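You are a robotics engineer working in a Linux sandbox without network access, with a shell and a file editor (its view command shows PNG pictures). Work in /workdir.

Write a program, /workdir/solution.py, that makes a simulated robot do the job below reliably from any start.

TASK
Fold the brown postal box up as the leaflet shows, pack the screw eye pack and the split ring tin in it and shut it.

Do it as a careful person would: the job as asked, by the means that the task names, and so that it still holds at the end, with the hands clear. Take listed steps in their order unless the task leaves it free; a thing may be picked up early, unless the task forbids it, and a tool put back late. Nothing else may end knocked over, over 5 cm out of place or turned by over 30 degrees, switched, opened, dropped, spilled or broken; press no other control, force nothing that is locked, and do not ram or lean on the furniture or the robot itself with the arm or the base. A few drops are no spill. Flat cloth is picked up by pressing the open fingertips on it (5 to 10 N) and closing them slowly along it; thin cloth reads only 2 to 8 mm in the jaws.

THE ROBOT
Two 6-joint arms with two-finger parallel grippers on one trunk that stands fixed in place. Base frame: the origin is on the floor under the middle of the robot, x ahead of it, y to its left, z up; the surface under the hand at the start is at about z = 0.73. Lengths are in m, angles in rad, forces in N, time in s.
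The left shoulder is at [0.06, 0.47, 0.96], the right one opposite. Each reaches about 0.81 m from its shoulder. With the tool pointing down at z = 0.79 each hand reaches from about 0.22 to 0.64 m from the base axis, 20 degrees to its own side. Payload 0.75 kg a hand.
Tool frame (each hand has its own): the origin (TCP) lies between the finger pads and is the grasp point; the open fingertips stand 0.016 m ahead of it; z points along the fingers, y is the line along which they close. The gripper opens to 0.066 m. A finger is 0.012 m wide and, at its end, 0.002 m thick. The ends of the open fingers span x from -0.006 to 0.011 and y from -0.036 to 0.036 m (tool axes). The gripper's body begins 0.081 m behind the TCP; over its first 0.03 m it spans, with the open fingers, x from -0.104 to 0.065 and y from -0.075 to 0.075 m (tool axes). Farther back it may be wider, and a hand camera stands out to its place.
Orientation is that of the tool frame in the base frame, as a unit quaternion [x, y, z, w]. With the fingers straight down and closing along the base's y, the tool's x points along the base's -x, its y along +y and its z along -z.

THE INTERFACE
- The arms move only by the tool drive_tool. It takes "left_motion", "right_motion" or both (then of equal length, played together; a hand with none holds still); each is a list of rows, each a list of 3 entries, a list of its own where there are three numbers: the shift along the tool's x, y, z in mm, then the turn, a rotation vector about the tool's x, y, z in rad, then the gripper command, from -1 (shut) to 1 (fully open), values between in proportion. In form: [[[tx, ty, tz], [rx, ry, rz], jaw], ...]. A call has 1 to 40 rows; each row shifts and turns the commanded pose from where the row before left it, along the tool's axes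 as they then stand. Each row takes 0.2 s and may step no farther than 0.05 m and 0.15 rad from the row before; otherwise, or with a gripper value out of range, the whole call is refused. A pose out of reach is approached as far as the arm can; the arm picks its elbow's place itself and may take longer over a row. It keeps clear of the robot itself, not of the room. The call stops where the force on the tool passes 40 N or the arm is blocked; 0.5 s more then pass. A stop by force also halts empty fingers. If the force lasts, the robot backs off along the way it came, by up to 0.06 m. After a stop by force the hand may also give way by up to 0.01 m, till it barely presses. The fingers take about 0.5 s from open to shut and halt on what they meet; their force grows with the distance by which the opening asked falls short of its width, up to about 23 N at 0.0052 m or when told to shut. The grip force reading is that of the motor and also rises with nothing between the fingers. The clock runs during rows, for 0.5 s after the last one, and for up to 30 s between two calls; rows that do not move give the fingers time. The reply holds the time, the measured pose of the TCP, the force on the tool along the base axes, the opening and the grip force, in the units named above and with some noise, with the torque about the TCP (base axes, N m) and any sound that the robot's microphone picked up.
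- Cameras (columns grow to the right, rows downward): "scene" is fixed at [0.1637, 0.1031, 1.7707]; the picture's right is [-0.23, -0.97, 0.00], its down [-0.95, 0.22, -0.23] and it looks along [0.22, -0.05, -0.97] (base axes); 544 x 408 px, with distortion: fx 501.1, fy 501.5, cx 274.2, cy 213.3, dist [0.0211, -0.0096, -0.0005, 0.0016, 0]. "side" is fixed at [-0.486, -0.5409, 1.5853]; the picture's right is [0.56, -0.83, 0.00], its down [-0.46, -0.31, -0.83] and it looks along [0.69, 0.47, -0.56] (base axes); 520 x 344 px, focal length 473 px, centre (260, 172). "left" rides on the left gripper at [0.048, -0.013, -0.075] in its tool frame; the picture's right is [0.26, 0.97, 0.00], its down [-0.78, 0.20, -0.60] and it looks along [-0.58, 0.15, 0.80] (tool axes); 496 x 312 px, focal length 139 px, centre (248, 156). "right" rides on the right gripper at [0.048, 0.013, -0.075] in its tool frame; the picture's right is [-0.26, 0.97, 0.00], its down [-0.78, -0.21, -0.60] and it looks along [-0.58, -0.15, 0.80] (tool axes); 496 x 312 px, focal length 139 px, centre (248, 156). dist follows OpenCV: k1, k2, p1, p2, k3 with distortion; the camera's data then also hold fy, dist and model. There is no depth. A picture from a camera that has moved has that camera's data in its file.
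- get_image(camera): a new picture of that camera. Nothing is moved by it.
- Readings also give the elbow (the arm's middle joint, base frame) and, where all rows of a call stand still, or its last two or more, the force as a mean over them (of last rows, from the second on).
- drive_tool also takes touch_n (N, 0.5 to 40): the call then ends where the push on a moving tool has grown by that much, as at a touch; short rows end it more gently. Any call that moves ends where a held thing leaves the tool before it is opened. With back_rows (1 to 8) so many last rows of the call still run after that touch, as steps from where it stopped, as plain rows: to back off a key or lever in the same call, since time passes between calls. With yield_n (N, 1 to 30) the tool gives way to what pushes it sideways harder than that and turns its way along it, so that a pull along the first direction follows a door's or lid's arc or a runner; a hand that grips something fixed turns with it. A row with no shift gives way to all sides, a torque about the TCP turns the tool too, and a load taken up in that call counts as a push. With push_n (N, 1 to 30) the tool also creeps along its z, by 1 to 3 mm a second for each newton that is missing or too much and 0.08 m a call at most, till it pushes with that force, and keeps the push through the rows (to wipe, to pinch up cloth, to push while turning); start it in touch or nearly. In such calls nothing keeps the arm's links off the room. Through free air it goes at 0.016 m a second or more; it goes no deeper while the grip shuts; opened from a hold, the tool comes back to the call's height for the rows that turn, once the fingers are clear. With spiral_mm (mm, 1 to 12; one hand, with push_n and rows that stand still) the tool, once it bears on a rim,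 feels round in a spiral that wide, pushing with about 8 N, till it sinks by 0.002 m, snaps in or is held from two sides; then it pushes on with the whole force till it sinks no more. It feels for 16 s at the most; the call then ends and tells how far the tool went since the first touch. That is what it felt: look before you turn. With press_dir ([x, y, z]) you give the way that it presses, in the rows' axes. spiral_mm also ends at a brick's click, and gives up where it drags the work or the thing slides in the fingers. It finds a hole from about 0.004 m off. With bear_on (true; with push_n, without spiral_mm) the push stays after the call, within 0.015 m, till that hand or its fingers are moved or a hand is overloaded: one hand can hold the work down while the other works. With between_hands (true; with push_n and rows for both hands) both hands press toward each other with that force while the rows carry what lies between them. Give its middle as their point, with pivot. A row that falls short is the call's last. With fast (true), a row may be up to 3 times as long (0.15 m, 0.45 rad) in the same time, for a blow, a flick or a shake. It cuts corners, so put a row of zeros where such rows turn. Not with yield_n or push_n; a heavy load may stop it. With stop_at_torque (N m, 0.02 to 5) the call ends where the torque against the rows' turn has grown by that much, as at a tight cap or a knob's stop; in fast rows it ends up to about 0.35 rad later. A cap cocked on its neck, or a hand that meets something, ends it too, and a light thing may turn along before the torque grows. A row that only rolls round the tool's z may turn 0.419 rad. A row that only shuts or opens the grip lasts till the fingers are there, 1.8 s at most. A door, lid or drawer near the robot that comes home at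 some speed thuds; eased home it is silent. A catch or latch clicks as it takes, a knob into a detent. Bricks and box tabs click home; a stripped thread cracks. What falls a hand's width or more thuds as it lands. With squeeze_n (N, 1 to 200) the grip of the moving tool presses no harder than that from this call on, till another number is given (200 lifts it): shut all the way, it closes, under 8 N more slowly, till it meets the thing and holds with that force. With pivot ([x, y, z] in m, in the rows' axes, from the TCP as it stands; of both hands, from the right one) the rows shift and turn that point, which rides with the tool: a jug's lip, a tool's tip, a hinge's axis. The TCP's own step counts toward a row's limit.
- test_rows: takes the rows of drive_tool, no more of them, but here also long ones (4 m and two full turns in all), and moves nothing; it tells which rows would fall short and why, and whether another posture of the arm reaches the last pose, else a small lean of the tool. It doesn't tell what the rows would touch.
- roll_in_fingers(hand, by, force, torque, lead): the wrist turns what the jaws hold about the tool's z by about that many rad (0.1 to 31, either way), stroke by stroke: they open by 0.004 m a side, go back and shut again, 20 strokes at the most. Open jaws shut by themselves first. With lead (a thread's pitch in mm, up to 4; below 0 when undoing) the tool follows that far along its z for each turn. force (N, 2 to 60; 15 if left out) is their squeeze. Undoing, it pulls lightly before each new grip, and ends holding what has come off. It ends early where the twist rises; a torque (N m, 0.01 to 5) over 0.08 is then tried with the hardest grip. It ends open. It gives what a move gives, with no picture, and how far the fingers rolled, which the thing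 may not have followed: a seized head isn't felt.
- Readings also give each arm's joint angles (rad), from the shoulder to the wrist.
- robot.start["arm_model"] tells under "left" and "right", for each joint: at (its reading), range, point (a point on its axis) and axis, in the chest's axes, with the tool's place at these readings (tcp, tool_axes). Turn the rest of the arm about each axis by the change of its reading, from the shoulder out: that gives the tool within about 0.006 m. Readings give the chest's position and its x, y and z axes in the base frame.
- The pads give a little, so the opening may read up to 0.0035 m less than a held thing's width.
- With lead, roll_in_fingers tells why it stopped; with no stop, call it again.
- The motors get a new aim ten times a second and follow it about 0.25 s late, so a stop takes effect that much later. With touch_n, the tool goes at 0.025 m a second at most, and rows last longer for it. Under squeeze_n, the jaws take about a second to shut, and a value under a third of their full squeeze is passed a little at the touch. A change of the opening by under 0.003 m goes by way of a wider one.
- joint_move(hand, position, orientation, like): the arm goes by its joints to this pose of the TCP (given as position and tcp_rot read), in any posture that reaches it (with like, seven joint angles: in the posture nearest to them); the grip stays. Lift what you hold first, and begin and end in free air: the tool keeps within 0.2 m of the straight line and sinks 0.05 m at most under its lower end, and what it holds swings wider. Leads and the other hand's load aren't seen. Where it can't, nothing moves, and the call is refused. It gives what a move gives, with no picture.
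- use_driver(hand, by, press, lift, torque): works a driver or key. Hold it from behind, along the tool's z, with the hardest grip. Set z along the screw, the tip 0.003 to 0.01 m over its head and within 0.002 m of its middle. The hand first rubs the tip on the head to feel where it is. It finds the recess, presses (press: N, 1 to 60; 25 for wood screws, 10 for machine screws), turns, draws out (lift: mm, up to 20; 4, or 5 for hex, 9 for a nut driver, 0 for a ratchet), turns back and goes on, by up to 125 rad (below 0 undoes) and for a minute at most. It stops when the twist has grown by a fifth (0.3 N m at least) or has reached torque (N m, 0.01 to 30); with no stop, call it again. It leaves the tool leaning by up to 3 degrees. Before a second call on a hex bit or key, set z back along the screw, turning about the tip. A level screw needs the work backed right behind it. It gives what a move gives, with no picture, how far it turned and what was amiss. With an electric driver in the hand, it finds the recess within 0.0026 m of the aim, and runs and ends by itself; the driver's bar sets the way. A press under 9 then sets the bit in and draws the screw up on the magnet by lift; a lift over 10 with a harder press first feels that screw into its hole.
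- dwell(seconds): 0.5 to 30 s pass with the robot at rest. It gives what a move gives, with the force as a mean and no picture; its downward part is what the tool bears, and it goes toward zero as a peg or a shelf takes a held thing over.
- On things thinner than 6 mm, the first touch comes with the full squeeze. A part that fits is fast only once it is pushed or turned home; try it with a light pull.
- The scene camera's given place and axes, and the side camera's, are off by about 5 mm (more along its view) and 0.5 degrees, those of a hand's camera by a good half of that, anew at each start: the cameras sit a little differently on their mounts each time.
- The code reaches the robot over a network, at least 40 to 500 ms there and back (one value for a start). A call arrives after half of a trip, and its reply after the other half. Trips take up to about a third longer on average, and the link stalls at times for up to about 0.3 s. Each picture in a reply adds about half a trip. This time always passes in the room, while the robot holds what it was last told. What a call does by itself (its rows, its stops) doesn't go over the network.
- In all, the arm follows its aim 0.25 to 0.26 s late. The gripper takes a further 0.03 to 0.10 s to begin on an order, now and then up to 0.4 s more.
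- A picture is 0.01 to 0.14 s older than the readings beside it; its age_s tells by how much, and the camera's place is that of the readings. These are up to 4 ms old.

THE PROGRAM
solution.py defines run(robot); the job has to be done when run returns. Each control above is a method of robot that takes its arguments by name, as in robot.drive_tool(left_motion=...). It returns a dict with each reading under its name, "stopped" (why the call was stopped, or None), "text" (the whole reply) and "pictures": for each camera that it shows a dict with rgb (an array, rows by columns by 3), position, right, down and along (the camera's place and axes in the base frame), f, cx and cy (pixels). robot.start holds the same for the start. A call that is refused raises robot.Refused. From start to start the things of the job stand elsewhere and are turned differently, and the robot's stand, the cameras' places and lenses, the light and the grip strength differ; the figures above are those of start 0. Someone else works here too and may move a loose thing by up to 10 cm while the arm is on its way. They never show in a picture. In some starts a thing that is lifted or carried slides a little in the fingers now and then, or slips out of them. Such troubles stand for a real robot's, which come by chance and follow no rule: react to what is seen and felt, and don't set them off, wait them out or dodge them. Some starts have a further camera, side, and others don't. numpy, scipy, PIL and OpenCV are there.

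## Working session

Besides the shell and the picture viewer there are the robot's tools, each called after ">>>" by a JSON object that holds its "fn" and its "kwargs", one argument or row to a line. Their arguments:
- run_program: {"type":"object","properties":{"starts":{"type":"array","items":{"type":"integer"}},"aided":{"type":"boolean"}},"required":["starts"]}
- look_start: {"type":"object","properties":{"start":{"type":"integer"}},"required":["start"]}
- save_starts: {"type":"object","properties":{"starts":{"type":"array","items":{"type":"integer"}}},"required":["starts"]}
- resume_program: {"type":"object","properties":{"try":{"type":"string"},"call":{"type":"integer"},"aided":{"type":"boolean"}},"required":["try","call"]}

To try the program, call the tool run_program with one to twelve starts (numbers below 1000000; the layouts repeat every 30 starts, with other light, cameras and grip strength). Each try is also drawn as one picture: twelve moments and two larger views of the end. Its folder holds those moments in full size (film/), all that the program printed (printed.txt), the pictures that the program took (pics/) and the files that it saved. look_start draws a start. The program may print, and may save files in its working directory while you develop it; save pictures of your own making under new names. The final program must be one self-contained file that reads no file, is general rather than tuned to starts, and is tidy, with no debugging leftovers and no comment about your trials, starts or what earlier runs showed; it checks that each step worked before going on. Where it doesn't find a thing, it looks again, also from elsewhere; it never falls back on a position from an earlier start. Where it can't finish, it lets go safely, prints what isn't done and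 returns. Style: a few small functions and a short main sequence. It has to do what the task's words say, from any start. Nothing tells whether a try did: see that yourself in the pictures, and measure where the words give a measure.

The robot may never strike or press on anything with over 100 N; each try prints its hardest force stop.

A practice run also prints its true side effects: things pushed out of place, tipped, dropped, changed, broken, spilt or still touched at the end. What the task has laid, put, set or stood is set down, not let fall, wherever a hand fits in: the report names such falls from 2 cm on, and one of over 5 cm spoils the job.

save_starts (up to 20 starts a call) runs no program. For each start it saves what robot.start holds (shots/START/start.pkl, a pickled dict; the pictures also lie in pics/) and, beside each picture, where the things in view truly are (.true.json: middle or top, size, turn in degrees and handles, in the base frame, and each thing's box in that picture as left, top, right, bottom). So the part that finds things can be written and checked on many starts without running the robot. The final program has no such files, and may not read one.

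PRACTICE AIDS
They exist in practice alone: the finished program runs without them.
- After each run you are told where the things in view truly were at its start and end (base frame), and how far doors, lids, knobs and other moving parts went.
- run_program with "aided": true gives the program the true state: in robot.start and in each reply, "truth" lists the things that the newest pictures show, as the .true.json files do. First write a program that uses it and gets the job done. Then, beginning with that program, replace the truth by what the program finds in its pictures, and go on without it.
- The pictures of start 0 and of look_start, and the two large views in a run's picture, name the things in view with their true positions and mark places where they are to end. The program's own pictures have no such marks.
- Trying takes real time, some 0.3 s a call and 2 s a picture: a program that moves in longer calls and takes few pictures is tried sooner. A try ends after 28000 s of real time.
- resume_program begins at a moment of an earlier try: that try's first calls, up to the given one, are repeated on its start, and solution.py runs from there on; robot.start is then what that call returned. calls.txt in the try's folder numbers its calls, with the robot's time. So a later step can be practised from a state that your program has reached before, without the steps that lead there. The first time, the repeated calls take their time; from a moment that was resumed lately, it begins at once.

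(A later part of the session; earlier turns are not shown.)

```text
truly, at the end (base frame, m): brown postal box middle [0.404, -0.11, 0.732], turned 3.0 degrees; screw eye pack middle [0.415, 0.484, 0.738], turned 1.0 degrees; brown postal box inside top [0.404, -0.108, 0.733], turned 3.0 degrees; split ring tin middle [0.422, -0.434, 0.738], turned 95.0 degrees; brown postal box wall top middle [0.407, -0.174, 0.791], turned to 85.9 degrees (shut 90.0, open 0.0); brown postal box left front ear middle [0.34, -0.177, 0.761], turned to 89.6 degrees (shut 90.0, open 0.0); brown postal box front wall middle [0.408, -0.177, 0.761], turned to 89.5 degrees (shut 90.0, open 0.0); brown postal box inner wall middle [0.407, -0.17, 0.762], turned to 93.4 degrees (shut 90.0, open 0.0); brown postal box left side middle [0.308, -0.115, 0.761], turned to 89.9 degrees (shut 90.0, open 0.0); brown postal box lid flap middle [0.389, 0.163, 0.732], turned to 0.1 degrees (shut 90.0, open 0.0); brown postal box right front ear middle [0.475, -0.17, 0.761], turned to 89.6 degrees (shut 90.0, open 0.0); brown postal box left back ear middle [0.333, -0.05, 0.761], turned to 87.7 degrees (shut 90.0, open 0.0); brown postal box left lid wing middle [0.28, 0.074, 0.732], turned to 0.2 degrees (shut 90.0, open 0.0); brown postal box lid middle [0.394, 0.077, 0.731], turned to 0.0 degrees (shut 90.0, open 0.0); brown postal box right side middle [0.501, -0.105, 0.761], turned to 89.6 degrees (shut 90.0, open 0.0); brown postal box right back ear middle [0.468, -0.04, 0.761], turned to 84.3 degrees (shut 90.0, open 0.0)
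truly, parts that move: brown postal box back wall turns from 90 (shut) to 0 (open) degrees: -0 at the start, -0.1 to 1.9 on the way, -0 at the end; brown postal box lid turns from 90 (shut) to 0 (open) degrees: -0 at the start, -0.3 to 0.1 on the way, 0 at the end; brown postal box left back ear turns from 90 (shut) to 0 (open) degrees: 0 at the start, -63.2 to 154.1 on the way, 87.7 at the end; brown postal box left lid wing turns from 90 (shut) to 0 (open) degrees: 0 at the start, 0 to 0.2 on the way, 0.2 at the end; brown postal box left side turns from 90 (shut) to 0 (open) degrees: -0 at the start, -0 to 156.8 on the way, 89.9 at the end; brown postal box right back ear turns from 90 (shut) to 0 (open) degrees: 0 at the start, -30.5 to 152.2 on the way, 84.3 at the end; brown postal box right lid wing turns from 90 (shut) to 0 (open) degrees: 0 at the start, 0 to 0.2 on the way, 0.2 at the end; brown postal box lid flap turns from 90 (shut) to 0 (open) degrees: -0 at the start, -0 to 0.1 on the way, 0.1 at the end
failed at 9 the near wing does not come off the table

start 58: the program ran to its end; ended at 1033 s after 426 calls; force stops 0; side effects: none; picture: runs/065_start58/film.png
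truly, at the start (base frame, m): brown postal box middle [0.433, -0.14, 0.731], turned 23.0 degrees; screw eye pack middle [0.499, 0.27, 0.738], turned 83.0 degrees; brown postal box inside top [0.432, -0.139, 0.733], turned 23.0 degrees; split ring tin middle [0.386, -0.368, 0.738], turned -101.0 degrees; brown postal box lid flap middle [0.325, 0.111, 0.731], turned to -0.0 degrees (shut 90.0, open 0.0); brown postal box lid middle [0.359, 0.032, 0.731], turned to -0.0 degrees (shut 90.0, open 0.0); brown postal box left front ear middle [0.354, -0.275, 0.731], turned to -0.0 degrees (shut 90.0, open 0.0); brown postal box left side middle [0.317, -0.19, 0.731], turned to -0.0 degrees (shut 90.0, open 0.0); brown postal box right lid wing middle [0.462, 0.079, 0.731], turned to 0.0 degrees (shut 90.0, open 0.0); brown postal box left lid wing middle [0.253, -0.01, 0.731], turned to 0.0 degrees (shut 90.0, open 0.0); brown postal box back wall middle [0.395, -0.052, 0.731], turned to -0.0 degrees (shut 90.0, open 0.0); brown postal box front wall middle [0.471, -0.229, 0.731], turned to -0.0 degrees (shut 90.0, open 0.0); brown postal box wall top middle [0.484, -0.259, 0.731], turned to 0.0 degrees (shut 90.0, open 0.0); brown postal box inner wall middle [0.496, -0.289, 0.731], turned to 0.0 degrees (shut 90.0, open 0.0); brown postal box right back ear middle [0.512, -0.006, 0.731], turned to 0.0 degrees (shut 90.0, open 0.0); brown postal box left back ear middle [0.28, -0.105, 0.731], turned to 0.0 degrees (shut 90.0, open 0.0)
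truly, at the end (base frame, m): brown postal box middle [0.363, -0.003, 0.731], turned 0.0 degrees; brown postal box inside top [0.363, -0.001, 0.733], turned 0.0 degrees; split ring tin middle [0.327, -0.001, 0.741], turned -28.0 degrees; brown postal box wall top middle [0.363, -0.066, 0.791], turned to 89.5 degrees (shut 90.0, open 0.0); brown postal box front wall middle [0.363, -0.07, 0.761], turned to 89.5 degrees (shut 90.0, open 0.0); brown postal box left front ear middle [0.296, -0.066, 0.761], turned to 89.6 degrees (shut 90.0, open 0.0); brown postal box inner wall middle [0.363, -0.063, 0.761], turned to 89.9 degrees (shut 90.0, open 0.0); brown postal box left back ear middle [0.297, 0.061, 0.761], turned to 89.5 degrees (shut 90.0, open 0.0); brown postal box back wall middle [0.364, 0.065, 0.761], turned to 88.0 degrees (shut 90.0, open 0.0); brown postal box lid flap middle [0.363, -0.058, 0.759], turned to 85.0 degrees (shut 90.0, open 0.0); brown postal box right front ear middle [0.43, -0.067, 0.761], turned to 89.6 degrees (shut 90.0, open 0.0); brown postal box right back ear middle [0.431, 0.06, 0.761], turned to 89.5 degrees (shut 90.0, open 0.0); brown postal box lid middle [0.363, 0.004, 0.787], turned to 94.8 degrees (shut 90.0, open 0.0); brown postal box left lid wing middle [0.273, 0.003, 0.766], turned to 94.1 degrees (shut 90.0, open 0.0); brown postal box left side middle [0.267, -0.002, 0.761], turned to 89.8 degrees (shut 90.0, open 0.0); brown postal box right side middle [0.46, -0.004, 0.761], turned to 90.5 degrees (shut 90.0, open 0.0)
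truly, parts that move: brown postal box lid flap turns from 90 (shut) to 0 (open) degrees: -0 at the start, -0 to 112.7 on the way, 85 at the end; brown postal box lid turns from 90 (shut) to 0 (open) degrees: -0 at the start, -0.2 to 94.8 on the way, 94.8 at the end; brown postal box left front ear turns from 90 (shut) to 0 (open) degrees: -0 at the start, -68.3 to 158.3 on the way, 89.6 at the end; brown postal box left side turns from 90 (shut) to 0 (open) degrees: -0 at the start, -0 to 158.1 on the way, 89.8 at the end; brown postal box right lid wing turns from 90 (shut) to 0 (open) degrees: 0 at the start, 0 to 166.4 on the way, 96 at the end; brown postal box left lid wing turns from 90 (shut) to 0 (open) degrees: 0 at the start, 0 to 165.9 on the way, 94.1 at the end; brown postal box back wall turns from 90 (shut) to 0 (open) degrees: -0 at the start, -0.1 to 90.4 on the way, 88 at the end; brown postal box front wall turns from 90 (shut) to 0 (open) degrees: -0 at the start, -0 to 90.4 on the way, 89.5 at the end
done
```

```bash
cd /workdir; ls; wc -l src/*.py; ls runs | tail -20
```

```text
dev
pics
runs
shots
solution.py
src
start0
tmp
  177 src/a_model.py
  297 src/b_vision.py
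  242 src/c_motion.py
   60 src/d_setup.py
   55 src/e_drag.py
  122 src/f_fold.py
   60 src/g_roll.py
   40 src/h_lid.py
  109 src/i_items.py
  195 src/j_job.py
 1357 total
058_start3
058_start8
059_start3
060_start3
061_start3
062_start25
063_start25
064_start25
065_start30
065_start31
065_start32
065_start34
065_start35
065_start36
065_start37
065_start39
065_start40
065_start41
065_start44
065_start58
```

```bash
cd /workdir; cat src/a_model.py src/c_motion.py
```

```text
"""Fold a postal box from its flat blank, pack two things in it and shut it.

Lengths are in mm. The box frame lies on the table under the middle of the box's base: X points
toward the robot, Y toward the lid, Z up. It is mirrored where the lid lies to the left, so that
the same moves serve with the hands' parts exchanged.
"""
import re
from collections import namedtuple
from contextlib import suppress

import cv2
import numpy as np
from scipy.ndimage import map_coordinates
from scipy.optimize import least_squares
from scipy.spatial.transform import Rotation

X, Y, Z = np.eye(3)
TABLE = 730.0


class Failed(Exception):
    """A step of the job could not be done."""


def unit(v):
    return np.asarray(v, float) / np.linalg.norm(v)


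def rot(v):
    return cv2.Rodrigues(np.asarray(v, float))[0]


def rotvec(R):
    return Rotation.from_matrix(R).as_rotvec()


def axes(along, across):
    """Tool axes with z along one direction and y as near as may be to the other."""
    z = unit(along)
    y = unit(across - z * np.dot(across, z))
    return np.column_stack([np.cross(y, z), y, z])


def polar(degrees):
    return np.array([np.cos(np.radians(degrees)), np.sin(np.radians(degrees))])


# ---------------------------------------------------------------------------------- the arms

SIDE = {"left": 1, "right": -1}
UPPER_ARM, FOREARM, HAND = np.array([60.0, 0, 300]), 300.0, 199.7
FLANGE = np.array([[0, 0, 1.0], [0, 1, 0], [-1, 0, 0]])
LIMITS = np.array([[-3.05, -1.81, 0.04, -3.05, -1.83, -3.05], [3.05, 1.22, 3.1, 3.05, 2.19, 3.05]])
SOFTNESS = np.array([13, 3.4, 3.4, 12, 16, 40]) * 1e-6  # rad per N mm
TIP = np.array([3.0, 0, 16])


def shoulder(side):
    return np.array([60.0, 470 * side, 960])


def chain(side, q):
    """The tool's place and axes, and a point and the direction of each joint's axis."""
    waist = rot(-side * q[0] * Z)
    upper = waist @ rot(q[1] * Y)
    fore = upper @ rot((q[2] - np.pi / 2) * Y)
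    rolled = fore @ rot(-side * q[3] * X)
    R = rolled @ rot(q[4] * Y) @ rot(-side * q[5] * X) @ FLANGE
    elbow = shoulder(side) + upper @ UPPER_ARM
    wrist = elbow + FOREARM * fore[:, 0]
    points = [shoulder(side)] * 2 + [elbow] + [wrist] * 3
    turns = [-side * Z, waist[:, 1], waist[:, 1], -side * fore[:, 0], rolled[:, 1], -side * R[:, 2]]
    return wrist + HAND * R[:, 2], R, np.array(points), np.array(turns)


def forward(side, q):
    return chain(side, q)[:2]


def inverse(side, p, R):
    """The joint angles that give this pose, with the elbow up and the wrist bent down."""
    w = p - HAND * R[:, 2] - shoulder(side)
    upper, crank = np.linalg.norm(UPPER_ARM), np.arctan2(UPPER_ARM[0], UPPER_ARM[2])
    cosine = (w @ w - upper ** 2 - FOREARM ** 2) / (2 * upper * FOREARM)
    if abs(cosine) > 1:
        raise Failed(f"a hand cannot reach {p.round()}")
    heading, bend = np.arctan2(w[1], w[0]), np.arccos(cosine)
    lift = np.arctan2(np.hypot(w[0], w[1]), w[2]) - crank
    lift -= np.arctan2(FOREARM * np.sin(bend), upper + FOREARM * cosine)
    M = (rot(heading * Z) @ rot((lift + bend + crank - np.pi / 2) * Y)).T @ R @ FLANGE.T
    q = np.array([-side * heading, lift, bend + crank, -side * np.arctan2(M[1, 0], -M[2, 0]),
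                  np.arccos(np.clip(M[0, 0], -1, 1)), -side * np.arctan2(M[0, 1], M[0, 2])])
    if (q < LIMITS[0]).any() or (q > LIMITS[1]).any():
        raise Failed(f"a hand cannot take its pose at {p.round()}")
    return q


def friction_band(side, q):
    """How far each joint rests from its command after turning up and after turning down."""
    _, R, points, _ = chain(side, q)
    out = unit((points[3] - points[0]) * [1, 1, 0])
    load = (points[3] + points[2] / 2 - 1.5 * points[0] + 80 * R[:, 2]) @ out / 1000
    return (np.array([-5, 21 * load - 4.4, -1, -1, 0, -2]) / 1000,
            np.array([5, 60 * load, 12.5, 1, 6, 2]) / 1000)


def give(side, q, force):
    """How far each joint yields when the tool exerts this force."""
    p, _, points, turns = chain(side, q)
    return SOFTNESS * (np.cross(turns, p - points) @ force)


# ----------------------------------------------------------------------------------- the box

CARD = 3.0
Panel = namedtuple("Panel", "parent hinge out rim normals")


def panel(parent, hinge, out, corners):
    """A piece of card that points `out` from a crease `hinge` away from the base's middle."""
    corners = np.array(corners, float)
    rim, normals = [], []
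    for a, b in zip(corners, np.roll(corners, -1, 0)):
        count = max(2, int(np.linalg.norm(b - a) / 5))
        normal = unit([b[1] - a[1], a[0] - b[0], 0])
        normal *= np.sign(normal[:2] @ (a - corners.mean(0)))
        rim += [[*point, 0] for point in np.linspace(a, b, count + 1)[:-1]]
        normals += [normal] * count
    return Panel(parent, hinge * out + CARD / 2 * Z, out, np.array(rim), np.array(normals))


def strip(y0, half0, y1, half1):
    return [(half0, y0), (half1, y1), (-half1, y1), (-half0, y0)]


def blank():
    """The panels of the flat blank, each after the one that it hangs on."""
    side = np.array([(96.5, -63), (155.4, -63), (155.4, 63), (96.5, 63)])
    ear = np.array([(99, 63), (153.5, 63), (153.5, 103.2), (143.4, 123.2), (99, 123.2)])
    wing = np.array([(91.5, 132.8), (106.1, 136.1), (119.5, 147.9), (132, 166.1), (142.9, 187.8),
                     (142.9, 222), (91.5, 242.5)])
    panels = {
        "base": panel(None, 0, X, strip(-66.5, 96.5, 66.5, 96.5)),
        "front wall": panel("base", 66.5, -Y, strip(-66.5, 96.5, -125.5, 96.5)),
        "wall top": panel("front wall", 125.5, -Y, strip(-125.5, 93.7, -132, 93.7)),
        "inner wall": panel("wall top", 132, -Y, strip(-132, 93.7, -189.6, 90.8)),
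        "back wall": panel("base", 66.5, Y, strip(66.5, 96.5, 126, 96.5)),
        "lid": panel("back wall", 126, Y, strip(126, 91.5, 248.5, 91.5)),
        "flap": panel("lid", 248.5, Y, strip(248.5, 87.3, 299.4, 75.4))}
    for name, s in (("near", 1), ("far", -1)):
        panels[f"{name} side"] = panel("base", 96.5, s * X, side * [s, 1])
        panels[f"{name} front ear"] = panel(f"{name} side", 63, -Y, ear * [s, -1])
        panels[f"{name} back ear"] = panel(f"{name} side", 63, Y, ear * [s, 1])
        panels[f"{name} wing"] = panel("lid", 91.5, s * X, wing * [s, 1])
    return panels


PANELS = blank()


def box_frame(state):
    """Axes and origin of the box frame."""
    x, y, turn = state["place"]
    return rot(np.radians(turn) * Z) * [state["mirror"], 1, 1], np.array([x, y, TABLE])


def panel_poses(state):
    """For each panel, the rotation and shift that take it from the flat blank to where it is."""
    poses = {"base": box_frame(state)}
    for name, part in PANELS.items():
        if part.parent:
            R, t = poses[part.parent]
            fold = rot(np.radians(state[name]) * np.array([part.out[1], -part.out[0], 0]))
            poses[name] = R @ fold, t + R @ (part.hinge - fold @ part.hinge)
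    return poses


# ------------------------------------------------------------------------------------ moving
# A Key is where a tool is meant to be, with its jaw command and the force that it is to exert.
# It is reached along a straight line in steps of `step` mm a row, or by the joints if that is None.
# A Stance is a way to hold the tool in the box frame; `finger` picks the fingertip that is steered
# (0 for the point between them).

Key = namedtuple("Key", "p R jaw force step")
Stance = namedtuple("Stance", "along across jaw finger")
STROKE = 66.0
SEEN = 110  # edge points that must agree for the box to count as found
LOOKOUTS = [(290, 350, 930), (380, 230, 960), (400, 500, 920)]


class Stopped(Failed):
    """A move was cut short."""


def jaw_for(width):
    return min(2 * width / STROKE - 1, 1)


class Arm:
    def __init__(self, name, state):
        self.name, self.side, self.state = name, SIDE[name], state
        self.joints = self.read_pose = self.width = self.told = self.aim = None

    def read(self, reply):
        self.read_pose = (1000 * np.array(reply[f"{self.name}_position"]),
                          Rotation.from_quat(reply[f"{self.name}_tcp_rot"]).as_matrix())
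        self.joints = np.delete(reply[f"{self.name}_joint angles"], 2)
        self.width = 1000 * reply[f"{self.name}_grip_width"]

    def offsets(self):
        return self.state[self.name][:6]

    def pose(self):
        return forward(self.side, self.joints + self.offsets())

    def restart(self, told, jaw):
        """Go on from where the arm is, which was commanded to the pose `told`."""
        self.told, self.aim = told, Key(*self.pose(), jaw, np.zeros(3), None)

    def waypoints(self, keys):
        """A key for each row on the way through these keys."""
        rows = []
        for last, key in zip([self.aim] + keys, keys):
            turn, (start, goal) = rotvec(last.R.T @ key.R), (inverse(self.side, *k[:2]) for k in (last, key))
            needs = [1, np.linalg.norm(key.p - last.p) / (key.step or 40), np.linalg.norm(turn) / 0.12,
                     np.linalg.norm(key.force - last.force) / 5, abs(key.jaw - last.jaw) * 1.5,
                     0 if key.step else abs(goal - start).max() / 0.16]
            for t in np.linspace(0, 1, int(np.ceil(max(needs))) + 1)[1:]:
                straight = last.p + t * (key.p - last.p), last.R @ rot(t * turn)
                pose = straight if key.step else forward(self.side, start + t * (goal - start))
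                rows.append(Key(*pose, last.jaw + t * (key.jaw - last.jaw),
                                last.force + t * (key.force - last.force), key.step))
        return rows

    def commands(self, waypoints):
        """The poses to command, allowing for the readings' errors, joint friction and softness."""
        lag = self.joints - inverse(self.side, *self.told)
        last, poses = inverse(self.side, *self.aim[:2]), []
        for key in waypoints:
            q = inverse(self.side, key.p, key.R)
            yielded, (rising, falling) = give(self.side, q, key.force), friction_band(self.side, q)
            moving = abs(q - last) > 8e-4
            urge, last = np.where(moving, q - last, yielded), np.where(moving, q, last)
            lag = np.where(urge > 8e-4, rising, np.where(urge < -8e-4, falling, np.clip(lag, rising, falling)))
            poses.append((*forward(self.side, q - self.offsets() - lag + yielded), key.jaw))
        return poses


def relative_rows(start, poses, splits):
    """drive_tool rows from the pose `start` through these poses, each step cut into equal parts."""
    rows = []
    for (p0, R0, *_), (p1, R1, jaw), parts in zip([start] + poses, poses, splits):
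        turn = rotvec(R0.T @ R1) / parts
        rows += [[((R0 @ rot(i * turn)).T @ (p1 - p0) / parts).tolist(), turn.tolist(), float(np.clip(jaw, -1, 1))]
                 for i in range(parts)]
    return rows


def parts_needed(start, poses):
    return [int(max(np.linalg.norm(p1 - p0) / 48, np.linalg.norm(rotvec(R0.T @ R1)) / 0.145)) + 1
            for (p0, R0, *_), (p1, R1, _) in zip([start] + poses, poses)]


class Cell:
    """The robot with what is known of its arms, its cameras and the box."""

    def __init__(self, robot):
        self.robot, self.state = robot, new_state()
        self.arms = [Arm(name, self.state) for name in SIDE]
        self.sounds = ""
        self.read(robot.start)
        for arm in self.arms:
            arm.restart(arm.read_pose, 1)

    @property
    def front(self):
        """The arm on the side of the box's front wall."""
        return self.arms[self.state["mirror"] < 0]

    @property
    def back(self):
        """The arm on the side of the lid."""
        return self.arms[self.state["mirror"] > 0]

    def read(self, reply):
        self.sounds += reply.get("heard") or ""
        for arm in self.arms:
            arm.read(reply)

    def jump(self, arm, p, R):
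        """Move by the robot's own joint move, after which the commanded pose is known exactly."""
        like = inverse(arm.side, p, R)
        self.read(self.robot.joint_move(
            hand=arm.name, position=(p / 1000).tolist(), like=np.insert(like, 2, 0).tolist(),
            orientation=Rotation.from_matrix(R).as_quat().tolist()))
        arm.restart((p, R), arm.aim.jaw)

    def move(self, plans, **options):
        """Take each arm through its keys; the arms move together."""
        tracks = {arm: arm.waypoints(keys) for arm, keys in plans.items()}
        done, length = 0, max(map(len, tracks.values()))
        while done < length:
            done += self.drive({arm: (track + track[-1:] * length)[done:length] for arm, track in tracks.items()},
                               options)

    def drive(self, tracks, options):
        """Send as many waypoints as one call takes; returns how many were passed."""
        poses = {arm: arm.commands(track) for arm, track in tracks.items()}
        splits = np.max([parts_needed(arm.told, track) for arm, track in poses.items()], 0)
        count = np.searchsorted(np.cumsum(splits), 40, "right")
        reply = self.robot.drive_tool(**options, **{
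            f"{arm.name}_motion": relative_rows(arm.told, track, splits[:count]) for arm, track in poses.items()})
        self.read(reply)
        if reply["stopped"]:
            self.take_stop(reply["stopped"], tracks)
            row = re.search(r"row (\d+)", reply["stopped"])
            count = max(1, np.searchsorted(np.cumsum(splits), int(row[1]) if row else 40))
        for arm, track in tracks.items():
            arm.aim = track[count - 1]
            if not reply["stopped"]:
                arm.told = poses[arm][count - 1][:2]
        return count

    def take_stop(self, reason, moving):
        """A stop slackens both arms. One for losing touch with a held thing is no reason to give up."""
        pressing = {arm: [arm.aim] for arm in self.arms if arm not in moving and arm.aim.force.any()}
        for arm in self.arms:
            arm.restart(arm.read_pose, min(arm.aim.jaw, jaw_for(arm.width)))
        if "held thing" not in reason:
            raise Stopped(reason)
        if pressing:
            self.move(pressing)

    def wait(self, seconds):
        self.read(self.robot.dwell(seconds=seconds))

    def finger_offset(self, finger, width):
        return TIP + self.state["mirror"] * finger * (width / 2 + 1) * Y

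    def key(self, stance, tip, step=None, force=(0, 0, 0)):
        """The key that puts the stance's fingertip at this point of the box frame."""
        frame, origin = box_frame(self.state)
        R = axes(frame @ stance.along, self.state["mirror"] * frame @ stance.across)
        offset = self.finger_offset(stance.finger, STROKE * (stance.jaw + 1) / 2)
        return Key(origin + frame @ tip - R @ offset, R, stance.jaw, frame @ force, step)

    def tip(self, arm, finger=0):
        """Where a fingertip is in the box frame."""
        (frame, origin), (p, R) = box_frame(self.state), arm.pose()
        return (p + R @ self.finger_offset(finger, arm.width) - origin) @ frame

    def view(self, name):
        picture = self.robot.get_image(camera=name)["pictures"][name]
        return make_view(name, picture, next((arm.joints for arm in self.arms if arm.name == name), None))

    def views(self):
        """New pictures of the scene camera and of the hands that are not pressing on the card."""
        return [self.view("scene")] + [self.view(arm.name) for arm in self.arms if not arm.aim.force.any()]

    def look(self, *creases):
        """Find the box and the angles of these creases in new pictures, which are returned."""
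        views = self.views()
        if observe(views, self.state, creases) < SEEN:
            search_round(views, self.state)
            if observe(views, self.state, creases) < SEEN:
                raise Failed("the box is not in sight")
        return views


def free_key(p, R, jaw=1, step=None):
    return Key(np.array(p, float), R, jaw, np.zeros(3), step)


def rest_key(arm):
    return free_key([315, 320 * arm.side, 930], axes([0.22, -0.35 * arm.side, -1], Y))


def shifted(cell, key, shift, step=None):
    """A key moved in the box frame, and exerting no force."""
    return key._replace(p=key.p + box_frame(cell.state)[0] @ shift, step=step, force=np.zeros(3))


def check_reached(arm, otherwise):
    if np.linalg.norm(arm.pose()[0] - arm.aim.p) > 15:
        raise Failed(otherwise)


def lift_off(cell, arm):
    """Take the force off, ease the fingers off what is between them and raise the hand straight up."""
    free, rise = shifted(cell, arm.aim, 0 * Z), TABLE + 140 - arm.aim.p[2]
    if arm.width > 3:
        free = free._replace(jaw=jaw_for(arm.width + 8))
    if rise > 15:
        cell.move({arm: [free, shifted(cell, free, 12 * Z, 6), shifted(cell, free, rise * Z, 30)]})


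def retire(cell):
    """Move the hands out of the way; one that holds the card down is the last to let go."""
    for arm in sorted(cell.arms, key=lambda arm: np.linalg.norm(arm.aim.force)):
        lift_off(cell, arm)
    for arm in (cell.back, cell.front):
        if np.linalg.norm(arm.aim.p - rest_key(arm).p) > 1:
            cell.move({arm: [rest_key(arm)]})


def look_from(cell, lookout):
    """Take the hands, and so their cameras, to this point and to its mirror image."""
    cell.move({arm: [free_key(np.multiply(lookout, [1, arm.side, 1]), axes(-Z, Y))] for arm in cell.arms})


def inspect(cell, *creases):
    """Find the box and these creases with the hands at rest or, failing that, from the lookouts."""
    for lookout in LOOKOUTS:
        with suppress(Failed):
            return cell.look(*creases)
        look_from(cell, lookout)
    return cell.look(*creases)
```

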